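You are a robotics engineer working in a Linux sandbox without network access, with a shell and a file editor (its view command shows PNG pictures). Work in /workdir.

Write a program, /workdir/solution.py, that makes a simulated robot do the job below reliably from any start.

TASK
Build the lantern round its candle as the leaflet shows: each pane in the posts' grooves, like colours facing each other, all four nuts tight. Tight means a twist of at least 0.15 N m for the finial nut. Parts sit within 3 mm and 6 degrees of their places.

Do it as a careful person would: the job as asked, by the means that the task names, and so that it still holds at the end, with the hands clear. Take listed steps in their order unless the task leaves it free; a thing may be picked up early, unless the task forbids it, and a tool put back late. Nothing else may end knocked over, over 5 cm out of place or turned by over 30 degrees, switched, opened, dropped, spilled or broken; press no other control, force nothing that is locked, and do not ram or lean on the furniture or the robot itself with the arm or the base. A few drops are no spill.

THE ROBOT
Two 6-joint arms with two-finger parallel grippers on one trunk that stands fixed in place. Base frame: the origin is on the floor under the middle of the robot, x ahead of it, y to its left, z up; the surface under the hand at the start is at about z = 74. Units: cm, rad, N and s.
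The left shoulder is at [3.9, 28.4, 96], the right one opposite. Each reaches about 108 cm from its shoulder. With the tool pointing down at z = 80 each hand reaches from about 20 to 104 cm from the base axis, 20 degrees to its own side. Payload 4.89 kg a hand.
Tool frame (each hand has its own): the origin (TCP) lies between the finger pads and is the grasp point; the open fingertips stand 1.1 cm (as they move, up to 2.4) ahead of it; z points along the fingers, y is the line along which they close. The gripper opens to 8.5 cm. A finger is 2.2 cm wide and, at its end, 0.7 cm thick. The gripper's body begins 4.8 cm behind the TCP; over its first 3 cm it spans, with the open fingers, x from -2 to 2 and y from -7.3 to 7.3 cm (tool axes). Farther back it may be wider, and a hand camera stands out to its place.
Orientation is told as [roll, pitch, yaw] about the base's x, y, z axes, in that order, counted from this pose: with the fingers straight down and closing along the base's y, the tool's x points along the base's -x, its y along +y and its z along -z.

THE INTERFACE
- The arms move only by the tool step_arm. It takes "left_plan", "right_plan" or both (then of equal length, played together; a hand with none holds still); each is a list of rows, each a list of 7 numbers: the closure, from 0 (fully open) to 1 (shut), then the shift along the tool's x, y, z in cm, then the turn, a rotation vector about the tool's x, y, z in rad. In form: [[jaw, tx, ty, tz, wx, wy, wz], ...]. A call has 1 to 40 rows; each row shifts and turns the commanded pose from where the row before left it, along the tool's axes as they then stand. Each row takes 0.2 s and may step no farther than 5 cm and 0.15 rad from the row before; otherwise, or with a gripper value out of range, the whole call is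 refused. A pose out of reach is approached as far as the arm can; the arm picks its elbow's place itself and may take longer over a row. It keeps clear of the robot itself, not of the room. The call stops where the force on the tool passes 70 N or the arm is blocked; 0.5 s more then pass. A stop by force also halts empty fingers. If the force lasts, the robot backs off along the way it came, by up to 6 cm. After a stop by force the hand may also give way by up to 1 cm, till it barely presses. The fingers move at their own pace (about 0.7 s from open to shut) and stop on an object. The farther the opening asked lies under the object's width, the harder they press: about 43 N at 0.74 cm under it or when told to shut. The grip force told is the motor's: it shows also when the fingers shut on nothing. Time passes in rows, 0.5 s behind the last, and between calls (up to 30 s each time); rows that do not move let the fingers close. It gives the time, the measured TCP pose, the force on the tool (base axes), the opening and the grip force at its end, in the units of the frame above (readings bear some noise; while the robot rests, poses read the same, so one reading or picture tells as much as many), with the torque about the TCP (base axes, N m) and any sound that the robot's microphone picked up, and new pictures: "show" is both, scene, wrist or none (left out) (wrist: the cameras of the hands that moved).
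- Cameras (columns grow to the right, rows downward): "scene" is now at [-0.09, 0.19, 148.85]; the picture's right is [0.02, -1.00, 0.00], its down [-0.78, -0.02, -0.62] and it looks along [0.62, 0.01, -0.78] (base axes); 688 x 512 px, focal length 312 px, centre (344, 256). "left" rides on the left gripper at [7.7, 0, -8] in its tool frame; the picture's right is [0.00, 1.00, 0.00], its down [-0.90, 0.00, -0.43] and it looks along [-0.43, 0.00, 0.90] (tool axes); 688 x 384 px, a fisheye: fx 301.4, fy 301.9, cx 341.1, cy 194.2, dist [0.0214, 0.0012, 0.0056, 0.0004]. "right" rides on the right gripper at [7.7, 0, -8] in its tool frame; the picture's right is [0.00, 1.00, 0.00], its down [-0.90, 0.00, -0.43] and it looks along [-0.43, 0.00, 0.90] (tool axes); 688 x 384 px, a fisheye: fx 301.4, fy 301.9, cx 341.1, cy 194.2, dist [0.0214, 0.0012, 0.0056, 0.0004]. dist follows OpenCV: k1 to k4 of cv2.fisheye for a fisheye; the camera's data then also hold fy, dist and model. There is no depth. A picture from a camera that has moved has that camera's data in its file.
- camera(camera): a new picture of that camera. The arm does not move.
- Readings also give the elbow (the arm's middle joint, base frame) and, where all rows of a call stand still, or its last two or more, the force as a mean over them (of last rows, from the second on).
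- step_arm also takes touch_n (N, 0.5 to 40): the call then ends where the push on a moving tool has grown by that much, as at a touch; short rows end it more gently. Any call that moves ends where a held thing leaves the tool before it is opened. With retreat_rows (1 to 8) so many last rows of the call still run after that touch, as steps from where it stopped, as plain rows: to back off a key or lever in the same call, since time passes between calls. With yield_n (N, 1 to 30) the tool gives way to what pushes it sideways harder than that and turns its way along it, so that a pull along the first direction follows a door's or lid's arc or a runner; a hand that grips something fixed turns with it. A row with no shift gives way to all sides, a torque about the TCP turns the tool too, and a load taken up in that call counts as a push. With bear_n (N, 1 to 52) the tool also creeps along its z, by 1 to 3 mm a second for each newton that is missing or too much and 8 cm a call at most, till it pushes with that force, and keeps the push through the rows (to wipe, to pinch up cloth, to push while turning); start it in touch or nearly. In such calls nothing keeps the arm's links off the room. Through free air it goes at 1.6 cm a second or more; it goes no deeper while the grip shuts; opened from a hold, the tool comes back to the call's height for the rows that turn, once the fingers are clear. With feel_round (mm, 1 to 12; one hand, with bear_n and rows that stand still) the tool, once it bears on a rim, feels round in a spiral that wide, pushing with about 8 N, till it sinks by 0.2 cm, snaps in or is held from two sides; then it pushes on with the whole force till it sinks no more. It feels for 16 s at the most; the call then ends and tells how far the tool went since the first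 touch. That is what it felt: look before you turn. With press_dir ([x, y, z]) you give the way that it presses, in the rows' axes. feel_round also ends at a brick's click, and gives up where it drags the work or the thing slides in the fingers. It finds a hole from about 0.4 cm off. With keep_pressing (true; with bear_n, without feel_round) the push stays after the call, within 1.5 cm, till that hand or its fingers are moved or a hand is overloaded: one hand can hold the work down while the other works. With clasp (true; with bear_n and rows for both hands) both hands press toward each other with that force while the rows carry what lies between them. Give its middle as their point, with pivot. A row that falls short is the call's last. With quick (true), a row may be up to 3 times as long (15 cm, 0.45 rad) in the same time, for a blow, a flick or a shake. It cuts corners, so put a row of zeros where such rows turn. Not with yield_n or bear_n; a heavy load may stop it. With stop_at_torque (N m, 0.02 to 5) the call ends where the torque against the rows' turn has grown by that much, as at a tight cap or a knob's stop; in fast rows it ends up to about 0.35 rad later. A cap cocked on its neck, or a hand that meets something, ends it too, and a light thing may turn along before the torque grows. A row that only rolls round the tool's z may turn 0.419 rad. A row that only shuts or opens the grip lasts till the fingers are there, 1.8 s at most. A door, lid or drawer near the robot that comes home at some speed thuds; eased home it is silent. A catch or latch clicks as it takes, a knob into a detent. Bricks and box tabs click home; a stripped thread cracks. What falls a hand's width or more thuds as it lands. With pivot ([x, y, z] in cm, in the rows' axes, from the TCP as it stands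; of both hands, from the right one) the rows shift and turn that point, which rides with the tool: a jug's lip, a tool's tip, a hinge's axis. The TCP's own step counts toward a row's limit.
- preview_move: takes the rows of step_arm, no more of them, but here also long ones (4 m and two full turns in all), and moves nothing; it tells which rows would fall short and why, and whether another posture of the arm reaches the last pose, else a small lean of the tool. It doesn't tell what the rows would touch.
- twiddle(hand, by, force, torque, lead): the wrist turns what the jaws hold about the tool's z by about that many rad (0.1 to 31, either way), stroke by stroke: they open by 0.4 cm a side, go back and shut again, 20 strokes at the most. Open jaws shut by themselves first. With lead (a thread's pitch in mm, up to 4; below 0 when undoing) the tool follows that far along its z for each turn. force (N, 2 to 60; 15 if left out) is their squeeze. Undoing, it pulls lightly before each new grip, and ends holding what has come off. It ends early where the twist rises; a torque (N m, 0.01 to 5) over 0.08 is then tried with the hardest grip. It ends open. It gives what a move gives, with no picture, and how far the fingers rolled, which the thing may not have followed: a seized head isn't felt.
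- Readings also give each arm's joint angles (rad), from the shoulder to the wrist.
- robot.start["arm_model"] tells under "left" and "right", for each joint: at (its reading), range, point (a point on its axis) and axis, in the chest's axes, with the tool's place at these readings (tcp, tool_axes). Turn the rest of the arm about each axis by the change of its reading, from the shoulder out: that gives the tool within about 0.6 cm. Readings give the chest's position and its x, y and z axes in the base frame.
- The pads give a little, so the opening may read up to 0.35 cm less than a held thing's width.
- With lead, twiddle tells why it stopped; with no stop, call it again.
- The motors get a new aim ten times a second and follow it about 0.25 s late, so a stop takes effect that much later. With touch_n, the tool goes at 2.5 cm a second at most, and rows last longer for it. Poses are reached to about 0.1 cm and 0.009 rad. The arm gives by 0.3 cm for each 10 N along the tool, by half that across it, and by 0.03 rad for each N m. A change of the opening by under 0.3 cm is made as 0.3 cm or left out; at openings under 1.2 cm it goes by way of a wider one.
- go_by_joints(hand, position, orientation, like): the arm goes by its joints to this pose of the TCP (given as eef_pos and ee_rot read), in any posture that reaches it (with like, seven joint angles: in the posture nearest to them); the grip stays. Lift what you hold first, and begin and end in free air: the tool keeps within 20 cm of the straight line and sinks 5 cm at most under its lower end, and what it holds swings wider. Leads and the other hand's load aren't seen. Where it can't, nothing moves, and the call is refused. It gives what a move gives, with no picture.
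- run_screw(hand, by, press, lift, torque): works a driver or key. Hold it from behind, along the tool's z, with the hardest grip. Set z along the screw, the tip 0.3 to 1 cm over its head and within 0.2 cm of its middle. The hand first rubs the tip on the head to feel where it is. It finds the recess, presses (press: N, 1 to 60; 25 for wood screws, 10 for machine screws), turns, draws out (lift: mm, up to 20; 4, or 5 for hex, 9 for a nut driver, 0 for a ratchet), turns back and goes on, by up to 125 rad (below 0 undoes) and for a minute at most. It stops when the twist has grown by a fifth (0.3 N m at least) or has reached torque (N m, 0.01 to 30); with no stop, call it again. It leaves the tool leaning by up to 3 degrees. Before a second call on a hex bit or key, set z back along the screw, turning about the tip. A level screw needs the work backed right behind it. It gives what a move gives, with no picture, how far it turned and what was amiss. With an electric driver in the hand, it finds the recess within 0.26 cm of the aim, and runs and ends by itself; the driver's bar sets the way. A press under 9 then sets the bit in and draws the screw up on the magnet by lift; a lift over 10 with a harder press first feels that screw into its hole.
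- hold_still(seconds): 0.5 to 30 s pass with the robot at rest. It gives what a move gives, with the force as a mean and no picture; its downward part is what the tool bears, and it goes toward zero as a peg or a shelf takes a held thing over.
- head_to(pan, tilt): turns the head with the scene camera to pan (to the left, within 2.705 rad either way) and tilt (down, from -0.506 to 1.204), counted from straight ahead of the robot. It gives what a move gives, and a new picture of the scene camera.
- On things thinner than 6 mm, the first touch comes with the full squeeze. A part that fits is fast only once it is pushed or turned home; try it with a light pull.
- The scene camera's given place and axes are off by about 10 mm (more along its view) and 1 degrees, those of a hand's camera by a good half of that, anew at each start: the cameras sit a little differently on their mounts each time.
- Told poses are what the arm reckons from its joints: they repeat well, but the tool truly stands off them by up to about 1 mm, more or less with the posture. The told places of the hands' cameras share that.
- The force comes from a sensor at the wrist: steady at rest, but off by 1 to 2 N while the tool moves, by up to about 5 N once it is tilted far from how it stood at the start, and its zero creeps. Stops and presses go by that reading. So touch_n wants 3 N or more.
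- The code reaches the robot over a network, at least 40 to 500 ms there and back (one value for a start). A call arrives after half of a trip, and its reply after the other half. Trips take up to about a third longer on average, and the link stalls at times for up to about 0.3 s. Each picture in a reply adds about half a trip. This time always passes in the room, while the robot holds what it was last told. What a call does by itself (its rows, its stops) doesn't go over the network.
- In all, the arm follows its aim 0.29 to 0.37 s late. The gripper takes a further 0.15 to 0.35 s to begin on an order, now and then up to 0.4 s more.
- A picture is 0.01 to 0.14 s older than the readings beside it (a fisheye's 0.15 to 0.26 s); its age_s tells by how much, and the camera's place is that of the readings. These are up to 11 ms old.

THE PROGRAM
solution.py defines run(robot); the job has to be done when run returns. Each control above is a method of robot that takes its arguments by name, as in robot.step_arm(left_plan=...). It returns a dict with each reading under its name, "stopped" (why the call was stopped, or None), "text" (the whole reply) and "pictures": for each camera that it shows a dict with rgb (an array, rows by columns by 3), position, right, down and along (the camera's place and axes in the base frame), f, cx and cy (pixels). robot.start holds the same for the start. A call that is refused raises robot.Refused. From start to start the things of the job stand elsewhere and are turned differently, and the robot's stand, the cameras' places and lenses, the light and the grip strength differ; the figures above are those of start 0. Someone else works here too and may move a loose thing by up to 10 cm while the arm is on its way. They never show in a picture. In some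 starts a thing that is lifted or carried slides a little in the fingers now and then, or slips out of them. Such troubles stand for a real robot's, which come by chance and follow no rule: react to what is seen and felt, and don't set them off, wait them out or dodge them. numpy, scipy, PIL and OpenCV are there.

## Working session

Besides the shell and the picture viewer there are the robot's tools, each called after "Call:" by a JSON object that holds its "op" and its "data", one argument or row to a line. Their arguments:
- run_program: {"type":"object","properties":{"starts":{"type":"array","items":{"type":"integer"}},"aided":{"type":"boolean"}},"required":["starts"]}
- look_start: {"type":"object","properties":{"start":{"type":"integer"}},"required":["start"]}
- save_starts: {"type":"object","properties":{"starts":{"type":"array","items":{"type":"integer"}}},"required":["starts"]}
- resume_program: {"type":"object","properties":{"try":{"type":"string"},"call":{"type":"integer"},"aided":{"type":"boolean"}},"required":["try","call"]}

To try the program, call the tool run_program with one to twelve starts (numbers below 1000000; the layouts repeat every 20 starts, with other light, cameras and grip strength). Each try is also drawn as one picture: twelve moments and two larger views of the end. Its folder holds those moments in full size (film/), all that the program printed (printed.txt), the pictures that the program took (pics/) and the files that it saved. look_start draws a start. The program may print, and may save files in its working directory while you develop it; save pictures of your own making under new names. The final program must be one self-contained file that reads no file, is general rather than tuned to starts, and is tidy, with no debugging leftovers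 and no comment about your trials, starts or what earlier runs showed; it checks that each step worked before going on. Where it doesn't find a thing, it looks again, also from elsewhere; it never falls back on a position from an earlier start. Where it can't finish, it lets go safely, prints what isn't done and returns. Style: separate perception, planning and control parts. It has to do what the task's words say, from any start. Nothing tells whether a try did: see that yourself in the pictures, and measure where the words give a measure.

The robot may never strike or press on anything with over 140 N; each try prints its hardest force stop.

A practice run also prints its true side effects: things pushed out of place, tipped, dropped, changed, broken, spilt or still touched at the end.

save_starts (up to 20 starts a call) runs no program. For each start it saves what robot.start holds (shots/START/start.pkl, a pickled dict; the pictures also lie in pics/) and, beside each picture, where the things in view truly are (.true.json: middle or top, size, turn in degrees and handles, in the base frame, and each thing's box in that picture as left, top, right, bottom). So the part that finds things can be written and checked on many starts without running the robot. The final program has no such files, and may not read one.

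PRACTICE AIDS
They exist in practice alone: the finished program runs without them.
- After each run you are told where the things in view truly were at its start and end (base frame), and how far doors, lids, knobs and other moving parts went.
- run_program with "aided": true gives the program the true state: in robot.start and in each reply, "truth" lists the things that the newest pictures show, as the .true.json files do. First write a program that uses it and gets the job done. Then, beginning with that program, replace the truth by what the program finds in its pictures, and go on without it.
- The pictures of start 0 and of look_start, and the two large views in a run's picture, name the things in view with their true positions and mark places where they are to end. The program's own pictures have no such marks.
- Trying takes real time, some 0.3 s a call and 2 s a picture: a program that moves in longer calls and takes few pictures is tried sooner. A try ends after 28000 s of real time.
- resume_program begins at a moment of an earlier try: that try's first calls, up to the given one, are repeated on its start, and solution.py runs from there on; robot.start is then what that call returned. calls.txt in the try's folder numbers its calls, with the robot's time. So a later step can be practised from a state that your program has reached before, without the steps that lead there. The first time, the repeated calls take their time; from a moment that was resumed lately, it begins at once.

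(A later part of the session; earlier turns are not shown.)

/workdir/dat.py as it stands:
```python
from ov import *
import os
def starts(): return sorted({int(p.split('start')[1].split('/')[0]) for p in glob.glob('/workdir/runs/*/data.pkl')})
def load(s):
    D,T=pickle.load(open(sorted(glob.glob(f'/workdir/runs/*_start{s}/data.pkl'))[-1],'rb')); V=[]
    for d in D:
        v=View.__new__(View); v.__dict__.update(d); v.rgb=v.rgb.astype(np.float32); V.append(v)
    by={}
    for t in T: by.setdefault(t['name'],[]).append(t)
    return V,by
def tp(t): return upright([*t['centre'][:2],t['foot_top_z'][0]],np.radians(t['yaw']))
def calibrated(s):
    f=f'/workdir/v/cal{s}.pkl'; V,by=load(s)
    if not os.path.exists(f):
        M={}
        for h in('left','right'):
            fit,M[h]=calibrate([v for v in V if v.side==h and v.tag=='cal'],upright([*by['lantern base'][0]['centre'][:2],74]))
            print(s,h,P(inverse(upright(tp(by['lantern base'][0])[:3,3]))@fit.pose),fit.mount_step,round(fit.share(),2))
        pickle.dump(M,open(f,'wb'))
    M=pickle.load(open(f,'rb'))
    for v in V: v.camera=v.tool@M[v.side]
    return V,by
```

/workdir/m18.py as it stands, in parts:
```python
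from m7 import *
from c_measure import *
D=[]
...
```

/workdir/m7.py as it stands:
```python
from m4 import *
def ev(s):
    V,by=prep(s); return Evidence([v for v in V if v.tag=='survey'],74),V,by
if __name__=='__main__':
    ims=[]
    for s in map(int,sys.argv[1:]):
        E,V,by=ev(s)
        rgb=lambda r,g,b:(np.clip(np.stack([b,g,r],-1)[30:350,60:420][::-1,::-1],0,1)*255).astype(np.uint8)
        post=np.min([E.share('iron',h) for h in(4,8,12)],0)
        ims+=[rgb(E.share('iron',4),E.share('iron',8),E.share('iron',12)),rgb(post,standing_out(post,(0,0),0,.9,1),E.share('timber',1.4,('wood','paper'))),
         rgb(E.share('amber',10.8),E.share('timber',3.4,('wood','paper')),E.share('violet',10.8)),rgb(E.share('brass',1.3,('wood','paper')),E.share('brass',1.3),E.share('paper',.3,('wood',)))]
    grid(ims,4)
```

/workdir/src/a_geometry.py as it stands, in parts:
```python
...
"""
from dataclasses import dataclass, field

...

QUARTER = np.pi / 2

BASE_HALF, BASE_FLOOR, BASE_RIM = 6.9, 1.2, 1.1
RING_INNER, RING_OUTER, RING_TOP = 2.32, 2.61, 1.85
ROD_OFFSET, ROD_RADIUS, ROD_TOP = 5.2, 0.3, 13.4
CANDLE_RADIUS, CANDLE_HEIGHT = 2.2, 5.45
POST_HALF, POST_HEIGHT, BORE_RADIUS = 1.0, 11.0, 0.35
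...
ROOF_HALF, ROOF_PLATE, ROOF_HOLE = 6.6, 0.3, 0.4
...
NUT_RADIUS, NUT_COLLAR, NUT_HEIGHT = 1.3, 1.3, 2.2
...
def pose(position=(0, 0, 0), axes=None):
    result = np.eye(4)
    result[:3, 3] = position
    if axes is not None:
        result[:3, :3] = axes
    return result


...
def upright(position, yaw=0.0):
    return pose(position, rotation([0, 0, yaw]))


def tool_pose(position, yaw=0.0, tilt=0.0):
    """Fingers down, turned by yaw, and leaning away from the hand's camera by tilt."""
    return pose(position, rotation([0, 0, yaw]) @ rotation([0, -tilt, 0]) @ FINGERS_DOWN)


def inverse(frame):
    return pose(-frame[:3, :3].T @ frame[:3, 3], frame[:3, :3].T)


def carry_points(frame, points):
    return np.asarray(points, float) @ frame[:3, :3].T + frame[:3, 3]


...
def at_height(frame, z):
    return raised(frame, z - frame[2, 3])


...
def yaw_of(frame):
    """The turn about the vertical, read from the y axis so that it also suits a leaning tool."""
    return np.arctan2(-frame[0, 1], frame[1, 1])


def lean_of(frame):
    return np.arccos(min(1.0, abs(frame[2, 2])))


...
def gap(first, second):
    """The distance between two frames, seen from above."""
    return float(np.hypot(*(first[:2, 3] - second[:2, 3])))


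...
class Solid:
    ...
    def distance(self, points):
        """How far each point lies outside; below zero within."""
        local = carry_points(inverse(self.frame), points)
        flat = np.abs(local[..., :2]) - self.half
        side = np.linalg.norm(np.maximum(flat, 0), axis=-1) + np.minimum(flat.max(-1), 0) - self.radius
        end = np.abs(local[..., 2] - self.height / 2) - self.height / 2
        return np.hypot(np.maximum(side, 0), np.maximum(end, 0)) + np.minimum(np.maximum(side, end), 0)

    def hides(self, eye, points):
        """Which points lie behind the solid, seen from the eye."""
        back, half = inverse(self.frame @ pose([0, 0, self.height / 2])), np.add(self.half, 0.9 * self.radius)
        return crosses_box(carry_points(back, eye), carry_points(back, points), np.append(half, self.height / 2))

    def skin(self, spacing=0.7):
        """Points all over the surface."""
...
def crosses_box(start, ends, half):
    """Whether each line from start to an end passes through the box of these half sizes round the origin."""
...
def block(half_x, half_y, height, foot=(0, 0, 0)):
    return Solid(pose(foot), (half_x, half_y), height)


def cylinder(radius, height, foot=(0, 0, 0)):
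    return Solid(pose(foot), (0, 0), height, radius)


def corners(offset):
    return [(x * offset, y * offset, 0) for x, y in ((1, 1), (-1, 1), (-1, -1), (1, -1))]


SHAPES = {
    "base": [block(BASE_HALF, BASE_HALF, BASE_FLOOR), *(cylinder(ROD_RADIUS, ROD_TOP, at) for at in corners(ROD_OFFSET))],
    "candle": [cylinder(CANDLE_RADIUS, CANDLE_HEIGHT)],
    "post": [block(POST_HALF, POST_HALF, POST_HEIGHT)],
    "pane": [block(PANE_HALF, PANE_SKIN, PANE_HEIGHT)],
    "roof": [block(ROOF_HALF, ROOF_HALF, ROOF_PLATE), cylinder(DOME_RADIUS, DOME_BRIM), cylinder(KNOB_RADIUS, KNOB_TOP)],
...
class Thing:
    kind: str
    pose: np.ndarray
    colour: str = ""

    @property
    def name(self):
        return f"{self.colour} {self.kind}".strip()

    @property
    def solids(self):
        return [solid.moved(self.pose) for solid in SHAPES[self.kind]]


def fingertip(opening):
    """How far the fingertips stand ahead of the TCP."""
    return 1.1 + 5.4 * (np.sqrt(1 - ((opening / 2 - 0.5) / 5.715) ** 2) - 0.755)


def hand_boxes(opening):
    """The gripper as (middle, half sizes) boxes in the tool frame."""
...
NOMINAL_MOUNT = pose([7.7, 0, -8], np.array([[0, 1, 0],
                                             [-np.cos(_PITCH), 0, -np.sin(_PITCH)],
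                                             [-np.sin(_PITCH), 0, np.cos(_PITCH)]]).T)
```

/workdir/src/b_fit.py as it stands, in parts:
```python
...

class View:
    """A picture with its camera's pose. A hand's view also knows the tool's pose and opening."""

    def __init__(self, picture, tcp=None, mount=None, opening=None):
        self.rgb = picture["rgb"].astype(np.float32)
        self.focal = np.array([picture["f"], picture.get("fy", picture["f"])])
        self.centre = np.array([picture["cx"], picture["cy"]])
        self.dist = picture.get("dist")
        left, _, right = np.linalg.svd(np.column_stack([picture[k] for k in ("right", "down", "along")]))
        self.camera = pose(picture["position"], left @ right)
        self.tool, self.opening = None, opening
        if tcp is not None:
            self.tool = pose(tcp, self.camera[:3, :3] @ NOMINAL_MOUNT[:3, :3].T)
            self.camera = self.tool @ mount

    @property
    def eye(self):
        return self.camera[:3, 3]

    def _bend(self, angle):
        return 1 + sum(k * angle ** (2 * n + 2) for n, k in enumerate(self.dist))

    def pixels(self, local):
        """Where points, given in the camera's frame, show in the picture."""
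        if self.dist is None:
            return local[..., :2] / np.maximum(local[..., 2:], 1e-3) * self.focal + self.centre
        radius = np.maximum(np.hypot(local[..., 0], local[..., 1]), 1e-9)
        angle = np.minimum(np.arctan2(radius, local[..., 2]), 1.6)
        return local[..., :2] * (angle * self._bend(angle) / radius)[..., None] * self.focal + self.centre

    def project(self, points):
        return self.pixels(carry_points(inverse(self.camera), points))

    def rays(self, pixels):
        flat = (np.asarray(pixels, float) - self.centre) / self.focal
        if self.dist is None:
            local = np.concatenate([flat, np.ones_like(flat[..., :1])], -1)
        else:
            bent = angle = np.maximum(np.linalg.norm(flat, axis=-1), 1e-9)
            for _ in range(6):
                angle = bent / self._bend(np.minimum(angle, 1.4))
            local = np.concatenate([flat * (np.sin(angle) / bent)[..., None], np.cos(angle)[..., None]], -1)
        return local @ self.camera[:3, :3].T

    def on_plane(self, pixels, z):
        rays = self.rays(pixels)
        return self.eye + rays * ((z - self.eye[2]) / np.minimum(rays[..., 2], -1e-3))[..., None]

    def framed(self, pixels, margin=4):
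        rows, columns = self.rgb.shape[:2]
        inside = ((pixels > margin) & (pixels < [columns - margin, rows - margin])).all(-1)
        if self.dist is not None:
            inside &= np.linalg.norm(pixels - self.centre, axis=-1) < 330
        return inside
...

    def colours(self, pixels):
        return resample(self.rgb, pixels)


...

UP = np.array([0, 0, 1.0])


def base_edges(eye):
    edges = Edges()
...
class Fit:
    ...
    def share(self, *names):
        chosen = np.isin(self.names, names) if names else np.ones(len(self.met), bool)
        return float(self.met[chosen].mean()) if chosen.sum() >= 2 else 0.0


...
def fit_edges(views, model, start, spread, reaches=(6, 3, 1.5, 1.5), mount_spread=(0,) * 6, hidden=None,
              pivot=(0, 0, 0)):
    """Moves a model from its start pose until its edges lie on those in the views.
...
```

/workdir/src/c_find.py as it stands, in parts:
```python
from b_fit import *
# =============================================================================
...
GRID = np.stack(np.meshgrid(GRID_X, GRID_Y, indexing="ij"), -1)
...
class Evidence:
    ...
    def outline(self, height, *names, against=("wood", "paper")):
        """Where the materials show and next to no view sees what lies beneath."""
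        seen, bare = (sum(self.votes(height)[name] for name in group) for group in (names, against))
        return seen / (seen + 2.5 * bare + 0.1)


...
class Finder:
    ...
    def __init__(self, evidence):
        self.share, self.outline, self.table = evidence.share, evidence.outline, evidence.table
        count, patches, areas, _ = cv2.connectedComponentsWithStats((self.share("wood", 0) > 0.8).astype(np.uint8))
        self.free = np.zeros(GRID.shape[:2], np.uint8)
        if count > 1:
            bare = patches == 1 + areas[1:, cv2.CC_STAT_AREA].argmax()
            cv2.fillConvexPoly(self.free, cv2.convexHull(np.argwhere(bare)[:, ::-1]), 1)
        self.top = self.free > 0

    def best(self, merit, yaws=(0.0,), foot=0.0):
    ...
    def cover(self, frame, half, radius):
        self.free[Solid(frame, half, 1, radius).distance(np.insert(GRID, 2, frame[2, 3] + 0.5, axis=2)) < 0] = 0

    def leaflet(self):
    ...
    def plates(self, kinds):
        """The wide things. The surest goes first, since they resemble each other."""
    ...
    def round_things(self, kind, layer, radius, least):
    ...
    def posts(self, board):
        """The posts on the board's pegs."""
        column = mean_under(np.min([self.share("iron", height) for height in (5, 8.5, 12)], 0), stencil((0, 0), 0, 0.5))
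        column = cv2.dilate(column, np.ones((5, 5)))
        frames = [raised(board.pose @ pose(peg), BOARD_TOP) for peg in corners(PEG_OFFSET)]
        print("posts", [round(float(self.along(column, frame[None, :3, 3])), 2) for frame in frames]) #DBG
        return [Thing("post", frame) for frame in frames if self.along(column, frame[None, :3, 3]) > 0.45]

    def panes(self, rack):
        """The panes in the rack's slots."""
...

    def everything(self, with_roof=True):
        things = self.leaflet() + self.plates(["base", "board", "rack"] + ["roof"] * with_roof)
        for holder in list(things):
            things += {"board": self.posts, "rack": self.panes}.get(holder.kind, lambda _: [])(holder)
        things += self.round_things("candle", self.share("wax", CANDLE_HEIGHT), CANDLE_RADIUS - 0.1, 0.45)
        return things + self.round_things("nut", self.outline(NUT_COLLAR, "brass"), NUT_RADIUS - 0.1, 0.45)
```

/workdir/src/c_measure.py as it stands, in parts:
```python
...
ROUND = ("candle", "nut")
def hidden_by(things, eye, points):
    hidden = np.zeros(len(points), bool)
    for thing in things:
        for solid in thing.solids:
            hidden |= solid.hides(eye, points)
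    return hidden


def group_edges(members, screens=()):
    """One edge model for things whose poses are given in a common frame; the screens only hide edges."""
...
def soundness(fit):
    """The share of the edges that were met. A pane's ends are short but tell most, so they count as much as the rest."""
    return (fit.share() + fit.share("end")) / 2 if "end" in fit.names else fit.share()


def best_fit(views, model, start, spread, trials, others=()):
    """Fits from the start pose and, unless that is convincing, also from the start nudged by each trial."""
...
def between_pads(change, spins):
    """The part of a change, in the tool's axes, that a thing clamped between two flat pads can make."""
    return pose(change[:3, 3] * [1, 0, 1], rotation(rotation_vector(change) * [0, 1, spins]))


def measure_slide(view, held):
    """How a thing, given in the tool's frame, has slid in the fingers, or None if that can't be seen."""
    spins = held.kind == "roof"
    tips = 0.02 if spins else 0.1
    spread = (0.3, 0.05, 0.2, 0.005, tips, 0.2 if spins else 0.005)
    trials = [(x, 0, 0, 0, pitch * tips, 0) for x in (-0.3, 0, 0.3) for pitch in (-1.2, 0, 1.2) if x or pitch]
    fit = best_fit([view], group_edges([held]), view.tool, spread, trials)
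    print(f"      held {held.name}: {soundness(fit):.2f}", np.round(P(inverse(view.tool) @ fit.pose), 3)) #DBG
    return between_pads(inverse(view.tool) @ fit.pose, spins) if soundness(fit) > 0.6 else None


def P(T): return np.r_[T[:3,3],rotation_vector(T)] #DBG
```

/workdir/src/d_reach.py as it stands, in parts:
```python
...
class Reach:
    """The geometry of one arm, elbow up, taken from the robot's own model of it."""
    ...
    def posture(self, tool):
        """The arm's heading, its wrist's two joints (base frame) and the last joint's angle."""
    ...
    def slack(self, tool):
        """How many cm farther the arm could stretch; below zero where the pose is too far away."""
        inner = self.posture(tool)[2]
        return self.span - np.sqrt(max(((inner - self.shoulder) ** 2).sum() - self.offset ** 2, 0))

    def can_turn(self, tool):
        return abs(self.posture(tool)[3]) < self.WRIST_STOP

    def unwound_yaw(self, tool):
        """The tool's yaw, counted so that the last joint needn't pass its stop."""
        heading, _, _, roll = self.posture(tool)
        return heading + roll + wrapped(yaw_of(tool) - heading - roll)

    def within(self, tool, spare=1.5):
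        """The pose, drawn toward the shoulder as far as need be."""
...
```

```bash
cd /workdir; python3 - <<'E'
s=open('src/b_fit.py').read()
s=s.replace('''        self.tool, self.opening = None, opening
        if tcp is not None:
            self.tool = pose(tcp, self.camera[:3, :3] @ NOMINAL_MOUNT[:3, :3].T)
            self.camera = self.tool @ mount
''','''        self.tool = pose(tcp, left @ right @ NOMINAL_MOUNT[:3, :3].T)
        self.camera = self.tool @ mount
''')
i=s.index('class View:'); j=s.index('    @property\n    def eye')
s=s[:i]+'''class View:
    """A picture of a hand's fisheye camera, with the poses of tool and camera."""

    def __init__(self, picture, tcp, mount, opening):
        self.rgb = picture["rgb"].astype(np.float32)
        self.focal = np.array([picture["f"], picture["fy"]])
        self.centre = np.array([picture["cx"], picture["cy"]])
        self.dist = picture["dist"]
        left, _, right = np.linalg.svd(np.column_stack([picture[k] for k in ("right", "down", "along")]))
        self.tool = pose(tcp, left @ right @ NOMINAL_MOUNT[:3, :3].T)
        self.camera = self.tool @ mount
        self.opening = opening
        self.load = []              # solids in the hand that block the view
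        self.wood = None            # the table's tint in this camera

'''+s[j:]
i=s.index('    def pixels(self'); j=s.index('    def colours(')
s=s[:i]+'''    def pixels(self, local):
        """Where points, given in the camera's frame, show in the picture."""
        radius = np.maximum(np.hypot(local[..., 0], local[..., 1]), 1e-9)
        angle = np.minimum(np.arctan2(radius, local[..., 2]), 1.6)
        return local[..., :2] * (angle * self._bend(angle) / radius)[..., None] * self.focal + self.centre

    def project(self, points):
        return self.pixels(carry_points(inverse(self.camera), points))

    def rays(self, pixels):
        flat = (np.asarray(pixels, float) - self.centre) / self.focal
        bent = angle = np.maximum(np.linalg.norm(flat, axis=-1), 1e-9)
        for _ in range(6):
            angle = bent / self._bend(np.minimum(angle, 1.4))
        local = np.concatenate([flat * (np.sin(angle) / bent)[..., None], np.cos(angle)[..., None]], -1)
        return local @ self.camera[:3, :3].T

    def sees(self, points):
        """Which points are in the picture and not behind the hand's own fingers or load."""
        pixels, (rows, columns) = self.project(points), self.rgb.shape[:2]
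        seen = ((pixels > 4) & (pixels < [columns - 4, rows - 4])).all(-1)
        seen &= np.linalg.norm(pixels - self.centre, axis=-1) < IMAGE_CIRCLE
        back = inverse(self.tool)
        eye, ends = carry_points(back, self.eye), carry_points(back, points)
        for middle, half in hand_boxes(self.opening):
            seen &= ~crosses_box(eye - middle, ends - middle, half + 0.06)
        for solid in self.load:
            seen &= ~solid.hides(self.eye, points)
        return seen

'''+s[j:]
s=s.replace("\n\nclass View:","\nIMAGE_CIRCLE = 330\n\n\nclass View:")
open('src/b_fit.py','w').write(s)

s=open('src/c_measure.py').read()
i=s.index('def measure_slide'); j=s.index('def P(T)')
s=s[:i]+'''def measure_slide(view, held):
    """How a thing, given in the tool's frame, has slid in the fingers, or None if that can't be seen."""
    spins, model = held.kind == "roof", group_edges([held])
    pitch, spin = (0.03, 0.15) if spins else (0.1, 0.005)
    trials = [(x, 0, 0, 0, 1.2 * turn * pitch, 1.2 * turn * spin) for x in (-0.3, 0, 0.3) for turn in (-1, 0, 1) if x or turn]
    steady = fit_edges([view], model, view.tool, (0.03, 0.05, 0.03, 0.005, 0.003, 0.005), (3, 2, 1.5))
    slid = best_fit([view], model, view.tool, (0.3, 0.05, 0.2, 0.005, pitch, spin), trials)
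    print(f"      held {held.name}: {soundness(steady):.2f} {soundness(slid):.2f}", P(inverse(view.tool) @ steady.pose), P(inverse(view.tool) @ slid.pose)) #DBG
    fit = slid if soundness(slid) > soundness(steady) + 0.1 else steady
    return between_pads(inverse(view.tool) @ fit.pose, spins) if soundness(fit) > 0.55 else None


def fit_lantern(views, base, parts, others, leeway):
    """Fits the base, with the posts and roof that are on it so far. The parts' poses count from the base."""
    rigid = [Thing("base", pose())] + [part for part in parts if part.kind in ("post", "roof")]
    model = group_edges(rigid, [part for part in parts if part not in rigid])
    return fit_edges(views, model, base, (leeway, leeway, 0, 0, 0, 0.1 * leeway), (4 + 8 * leeway, 5, 2.5, 1.5, 1.5),
                     hidden=lambda view, points: hidden_by(others, view.eye, points))


'''+s[j:]
open('src/c_measure.py','w').write(s)

s=open('src/c_find.py').read()
i=s.index("    def everything(")
s=s[:i]+'''    def base(self):
        """The empty base, or None."""
        self.leaflet()
        return next((thing.pose for thing in self.plates(["base", "roof"]) if thing.kind == "base"), None)

    def all_round(self, base, with_roof):
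        """Everything that stands beside the lantern."""
        self.cover(base, SHAPES["base"][0].half, 0.5)
        things = self.leaflet() + self.plates(["board", "rack"] + ["roof"] * with_roof)
        things += [post for board in things if board.kind == "board" for post in self.posts(board)]
        things += [pane for rack in things if rack.kind == "rack" for pane in self.panes(rack)]
        things += self.round_things("candle", self.share("wax", CANDLE_HEIGHT), CANDLE_RADIUS - 0.1, 0.45)
        return things + self.round_things("nut", self.outline(NUT_COLLAR, "brass"), NUT_RADIUS - 0.1, 0.45)
'''
s=s.replace("        self.top = self.free > 0\n","        self.top = GRID[cv2.erode(self.free, np.ones((65, 65))) > 0]\n")
open('src/c_find.py','w').write(s)
s=open('src/d_reach.py').read().replace("from b_fit import *","from c_measure import *"); open('src/d_reach.py','w').write(s)
for f in('ov.py','dat.py'):
    s=open(f).read().replace("v.__dict__.update(d);","v.load=[]; v.__dict__.update(d);"); open(f,'w').write(s)
E
cat > src/d_plan.py <<'E'
from d_reach import *
# =============================================================================
# Planning: the order of work, grips and free ways
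# =============================================================================

# The leaflet's steps after the base. Poses count from the base; a post's grooves face its x and y.
SEATS = [
    Thing("candle", pose(BASE_FLOOR * UP)),
    *(Thing("post", upright(at + BASE_FLOOR * UP, (2 + n) * QUARTER)) for n, at in enumerate(corners(ROD_OFFSET))),
    *(Thing("pane", upright(BASE_FLOOR * UP, n * QUARTER) @ pose([0, ROD_OFFSET, 0]), ("violet", "amber")[n % 2])
      for n in (3, 1, 0, 2)),
    Thing("roof", pose((BASE_FLOOR + POST_HEIGHT) * UP)),
    *(Thing("nut", pose(corners(ROD_OFFSET)[n] + (BASE_FLOOR + POST_HEIGHT + ROOF_PLATE) * UP)) for n in (0, 2, 1, 3)),
]


@dataclass(frozen=True)
class Handling:
    contact: float      # height over the foot at which the pads bear
    ahead: float        # how far that is ahead of the TCP
    opening: float      # the opening for closing in
    width: tuple        # the openings that mean a good hold
    grips: int          # in how many turns the part can be gripped
    turns: int          # in how many turns it fits its seat
    entry: float        # height over the table at which its foot meets the lantern


HANDLING = {
    "candle": Handling(4.1, 0.8, 6.5, (3.9, 4.6), 24, 24, RING_TOP),
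    "post": Handling(9.4, 0.6, 3.6, (1.8, 2.2), 4, 1, ROD_TOP),
    "pane": Handling(9.3, 0.9, 2.6, (0.15, 0.45), 2, 2, BASE_FLOOR + POST_HEIGHT),
    "roof": Handling(3.1, 1.3, 5.5, (3.3, 3.8), 8, 4, ROD_TOP),
    "nut": Handling(0.8, 1.85, 4.2, (2.2, 2.75), 24, 24, ROD_TOP),
}
TILTS = (0.0, 0.2, -0.2, 0.35, -0.35, 0.5, -0.5)
SPARE_REACH, WRIST_RADIUS = 0.6, 6.0


def grip_on(kind, yaw, tilt):
    """The tool's pose in the part's frame. A leaning tool keeps its fingertips as high as an upright one."""
    handling = HANDLING[kind]
    return tool_pose((handling.contact + 0.9 * abs(tilt)) * UP, yaw, tilt) @ pose(-handling.ahead * UP)


@cache
def hand_skin(opening):
    """Points on the gripper and its camera, in the tool frame."""
    tip, half = fingertip(opening), opening / 2
    solids = [block(2.0, 7.3, 4.5, (0, 0, -9.2)), cylinder(3.9, 8, (0, 0, -17.2)),
              block(1.3, 2.2, 4.6, (-4.3, 0, -12.3)), block(1.75, 2.0, 3.8, (8.05, 0, -11.6))]
    for side in (-1, 1):
        solids += [block(1.1, 0.68, 3.8, (0, side * (half + 0.68), tip - 3.8)),
                   block(1.75, 1.6, tip + 0.9, (0, side * (half + 1.6), -4.7)),
                   block(1.75, 0.7, 1.5, (0, side * (half + 3.9), -4.7))]
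    return np.concatenate([solid.skin(0.9) for solid in solids])


def load_skin(held):
    return np.concatenate([solid.skin(0.9) for solid in held.solids])


def safe_height(things, tool, held=None):
    """The TCP's height at which hand and load pass over everything but the leaflet."""
    tops = [solid.frame[2, 3] + solid.height for thing in things if thing.kind != "leaflet" for solid in thing.solids]
    points = hand_skin(2.0) if held is None else np.concatenate([hand_skin(2.0), load_skin(held)])
    return max(tops) + 1.5 - (points @ tool[2, :3]).min()


def clearance(reach, tool, opening, held, things):
    """The least room that the hand has on its way between this pose and the safe height."""
    if reach.slack(tool) < SPARE_REACH or not reach.can_turn(tool):
        return -np.inf
    solids = [solid for thing in things if thing.kind == "leaflet" or gap(thing.pose, tool) < 26 for solid in thing.solids]
    least = 3.0
    for z in np.arange(tool[2, 3], safe_height(things, tool, held) + 2.5, 2.5):
        frame = reach.within(at_height(tool, z), SPARE_REACH)
        points = hand_skin(opening)
        if gap(frame, tool) > 0.01:
            if held.kind not in ROUND:
                return -np.inf
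            points = np.concatenate([points, load_skin(held)])
        points, wrist = carry_points(frame, points), np.array(reach.posture(frame)[1:3])
        for solid in solids:
            least = min(least, solid.distance(points).min(), solid.distance(wrist).min() - WRIST_RADIUS)
    return least


@dataclass
class Transfer:
    """Which hand takes which thing by which grip, and the seat, in its chosen turn, that it goes to."""
    side: str
    thing: Thing
    grip: np.ndarray
    seat: Thing
    cost: float


def plan_transfer(hands, thing, seat, base, things, tilts=TILTS):
    """The best way for one of the hands, {side: (reach, tool pose)}, to bring the thing to the seat, or None."""
    handling, others = HANDLING[thing.kind], [other for other in things if other is not thing]
    for tilt in tilts:
        options = []
        for side, (reach, now) in hands.items():
            room_at_seat = {}
            for grip in (grip_on(thing.kind, 2 * np.pi * n / handling.grips, tilt) for n in range(handling.grips)):
                pick, held = thing.pose @ grip, Thing(thing.kind, inverse(grip))
                room = clearance(reach, pick, handling.opening, held, others)
                if room < 0.4:
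                    continue
                cost = (0.04 * abs(pick[1, 3] - reach.shoulder[1]) - min(room, 2.5) - 0.3 * min(reach.slack(pick), 3)
                        + 0.15 * abs(reach.unwound_yaw(pick) - reach.unwound_yaw(now)))
                for turn in range(handling.turns):
                    turned = seat.pose @ upright([0, 0, 0], 2 * np.pi * turn / handling.turns)
                    place = base @ turned @ grip
                    key = round(yaw_of(place) / 0.1)
                    if key not in room_at_seat:
                        room_at_seat[key] = clearance(reach, place, handling.opening, held, others)
                    if room_at_seat[key] > 0.1:
                        effort = (0.1 * abs(reach.unwound_yaw(place) - reach.unwound_yaw(pick))
                                  + 0.05 * gap(place @ NOMINAL_MOUNT, base) - min(room_at_seat[key], 1.5))
                        options.append(Transfer(side, thing, grip, Thing(seat.kind, turned, seat.colour), cost + effort))
        if options:
            return min(options, key=lambda option: option.cost)
    return None


def plan_assembly(hands, thing, seat, base, things):
    """A nut can only be screwed on with the tool upright."""
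    return plan_transfer(hands, thing, seat, base, things, TILTS[:1] if thing.kind == "nut" else TILTS)


def plan_stopover(hands, thing, base, things, table_top):
    """A transfer to an open spot of the table that both hands can reach, or None."""
    spots = np.insert(table_top[::37], 2, base[2, 3] + 0.1, axis=1)
    room = np.min([solid.distance(spots) for other in things if other is not thing for solid in other.solids], 0)
    room = np.minimum(room, np.linalg.norm(spots - base[:3, 3], axis=1) - 14)
    merit = np.minimum(room, 9) - 0.1 * np.linalg.norm(spots - thing.pose[:3, 3], axis=1)
    handy = [n for n in np.argsort(-merit) if room[n] > 4 and spots[n, 0] < base[0, 3]
             and all(reach.slack(tool_pose(spots[n] + 20 * UP)) > 3 for reach, _ in hands.values())]
    for n in handy[:60:20]:
        seat = Thing(thing.kind, inverse(base) @ pose(spots[n] - 0.1 * UP), thing.colour)
        transfer = plan_transfer(hands, thing, seat, base, things)
        if transfer:
            return transfer
    return None
E
sed -i 's/^from dataclasses import dataclass, field/from dataclasses import dataclass\nfrom functools import cache/' src/a_geometry.py
python3 - <<'E'
s=open('/workdir/src/b_fit.py').read()
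s=s.replace("UP = np.array([0, 0, 1.0])\n\n\n","")
open('/workdir/src/b_fit.py','w').write(s)
s=open('/workdir/src/a_geometry.py').read()
s=s.replace("QUARTER = np.pi / 2\n","QUARTER = np.pi / 2\nUP = np.array([0, 0, 1.0])\n")
open('/workdir/src/a_geometry.py','w').write(s)
E
cat > m20.py <<'E'
from m7 import *
from d_plan import *
st=pickle.load(open('shots/0/start.pkl','rb'))
hands={s:(Reach(st,s),tool_pose([45,50*g,104])) for s,g in(('left',1),('right',-1))}
top=GRID[(GRID[...,0]>38)&(GRID[...,0]<100)&(abs(GRID[...,1])<45)]
for s in (map(int,sys.argv[1:]) if sys.argv[1:] else starts()):
    T=pickle.load(open(f'v/things{s}.pkl','rb')); base=[t for t in T if t.kind=='base'][0].pose; t0=time.time(); o=[]
    for seat in SEATS:
        th=min([t for t in T if t.name==seat.name and not hasattr(t,'done')],key=lambda t:t.pose[0,3])
        p=plan_assembly(hands,th,seat,base,T); tag=''
        if not p: p=plan_stopover(hands,th,base,T,top); tag='RELAY'+(str((base@p.seat.pose)[:2,3]) if p else '')
        o.append('%s%s:%s'%(tag,th.kind,p and '%s %.0f/%.0f t%.1f c%.1f'%(p.side[0],np.degrees(yaw_of(th.pose@p.grip)),np.degrees(yaw_of(base@p.seat.pose@p.grip)),lean_of(p.grip),p.cost)))
        th.pose=base@seat.pose; th.done=1
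    print(s,round(time.time()-t0),' | '.join(o))
E
python3 m20.py
```

```text
0 16 candle:r -0/-0 t0.0 c-3.8 | post:l -54/90 t0.0 c-1.8 | post:l 36/-90 t0.0 c-3.0 | post:l -54/-90 t0.0 c-3.9 | post:l -54/-0 t0.0 c-3.6 | pane:r 0/90 t0.0 c-1.5 | pane:r 0/90 t0.0 c-1.9 | pane:r 0/-0 t0.0 c-2.2 | pane:r 0/-0 t0.0 c-4.0 | roof:l -6/-45 t0.0 c-3.0 | nut:r -0/45 t0.0 c-2.5 | nut:r -0/-135 t0.0 c-2.5 | nut:l -90/135 t0.0 c-0.3 | nut:r -0/-45 t0.0 c-2.1
1 8 candle:r -0/-0 t0.0 c-3.0 | post:l -99/90 t0.0 c-1.3 | post:l -9/-90 t0.0 c-3.3 | post:l -99/-90 t0.0 c-3.3 | post:l -99/-0 t0.2 c-3.4 | pane:r 3/90 t0.0 c-1.5 | pane:r 3/90 t0.0 c-1.8 | pane:r 3/-0 t0.0 c-2.1 | pane:r 3/-0 t0.0 c-3.9 | roof:l -6/-45 t0.0 c-3.6 | nut:r -0/45 t0.0 c-3.2 | nut:r -90/-135 t0.0 c-2.8 | nut:r -0/135 t0.0 c-3.4 | nut:r -15/-45 t0.0 c-2.4
2 21 candle:l -0/-0 t0.0 c-3.5 | post:l -108/90 t0.0 c-1.7 | post:l 162/90 t0.0 c-3.7 | post:l -108/-90 t0.0 c-3.6 | post:l -108/-0 t0.0 c-3.7 | pane:l 18/90 t0.0 c-0.8 | pane:r 18/90 t0.0 c-1.2 | pane:r 18/-0 t0.2 c-1.2 | pane:r 18/-0 t0.0 c-3.3 | roof:l 3/45 t0.0 c-4.0 | RELAY[50.25 22.5 ]nut:l -0/150 t0.2 c-1.0 | RELAY[54.25 29.5 ]nut:l 150/135 t0.2 c-0.7 | nut:l 15/135 t0.0 c-0.9 | nut:r 15/-45 t0.0 c-2.1
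3 15 candle:r -0/-0 t0.0 c-2.9 | post:l -60/90 t0.0 c-1.7 | post:l 30/-90 t0.0 c-2.9 | post:l -60/-90 t0.0 c-3.7 | post:l -60/-0 t0.2 c-3.4 | pane:r 3/90 t0.0 c-1.5 | pane:r 3/90 t0.0 c-1.6 | pane:r 3/-0 t0.0 c-2.0 | pane:r 3/-0 t0.0 c-3.8 | roof:l 6/-0 t0.0 c-3.3 | nut:r -0/45 t0.0 c-3.0 | nut:r -105/-135 t0.0 c-1.4 | nut:r -0/135 t0.0 c-2.9 | nut:r 45/-45 t0.0 c-0.9
5 11 candle:r -0/-0 t0.0 c-3.2 | post:l -78/90 t0.0 c-1.8 | post:l 12/-90 t0.0 c-3.1 | post:l -78/-90 t0.0 c-3.8 | post:l -78/-0 t0.2 c-3.4 | pane:r 30/90 t0.0 c-1.6 | pane:r 30/90 t0.0 c-1.8 | pane:r 30/-0 t0.0 c-2.0 | pane:r 30/-0 t0.0 c-3.8 | roof:l -21/-0 t0.0 c-3.5 | nut:r -0/45 t0.0 c-2.3 | nut:r -0/-135 t0.0 c-3.3 | nut:l -0/135 t0.0 c-2.5 | nut:r 180/-45 t0.0 c0.7
6 16 candle:r -30/-0 t0.0 c-3.7 | post:l -87/90 t0.0 c-1.7 | post:l 3/-90 t0.0 c-3.1 | post:l -87/-90 t0.0 c-3.8 | post:l -87/-0 t0.0 c-3.4 | pane:r 27/90 t0.0 c-1.5 | pane:r 27/90 t0.0 c-1.7 | pane:r 27/-0 t0.0 c-1.9 | pane:r 27/-0 t0.0 c-3.7 | roof:l -12/-45 t0.0 c-3.0 | nut:r -0/45 t0.0 c-3.0 | nut:r -60/-135 t0.0 c-2.4 | nut:r -0/135 t0.0 c-3.1 | RELAY[ 55.75 -18.75]nut:r 135/-105 t0.2 c-0.8
7 9 candle:r -0/-0 t0.0 c-3.9 | post:l -96/90 t0.0 c-2.0 | post:l -6/-90 t0.0 c-4.0 | post:l -96/-90 t0.0 c-4.0 | post:l -96/-0 t0.0 c-4.1 | pane:l -6/-90 t0.2 c-0.5 | pane:r -6/-90 t0.0 c-2.0 | pane:l -6/-0 t0.2 c-0.3 | pane:r -6/-0 t0.0 c-3.1 | roof:l 6/45 t0.0 c-4.1 | nut:l -0/45 t0.0 c-1.1 | nut:r -0/-135 t0.0 c-2.5 | nut:r 15/135 t0.0 c-1.9 | nut:r 15/-45 t0.0 c-2.5
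8 13 candle:l -0/-0 t0.0 c-3.7 | post:l -81/90 t0.0 c-2.1 | post:l 9/-90 t0.0 c-3.5 | post:l -81/-90 t0.0 c-4.2 | post:l -81/-0 t0.0 c-3.8 | pane:r -33/-90 t0.0 c-1.2 | pane:r -33/-90 t0.0 c-2.9 | pane:r -33/-0 t0.0 c-1.6 | pane:r -33/-0 t0.0 c-3.2 | roof:l 12/-0 t0.0 c-4.1 | nut:l -0/45 t0.0 c-2.5 | nut:r -0/-135 t0.0 c-2.6 | nut:r -0/135 t0.0 c-2.0 | nut:r -15/-45 t0.0 c-2.4
9 13 candle:r -0/-0 t0.0 c-3.4 | post:l -81/90 t0.0 c-1.5 | post:l 9/-90 t0.0 c-1.4 | post:l -81/-90 t0.0 c-3.6 | post:l -81/-0 t0.0 c-3.1 | pane:r -6/-90 t0.0 c-1.4 | pane:r -6/-90 t0.0 c-1.1 | pane:r -6/-0 t0.0 c-1.9 | pane:r -6/-0 t0.0 c-3.4 | roof:l 3/-0 t0.0 c-3.6 | nut:r -0/45 t0.0 c-1.8 | nut:r -0/-135 t0.0 c-2.6 | nut:r -0/135 t0.0 c-3.2 | nut:l -150/-45 t0.0 c-0.5
```

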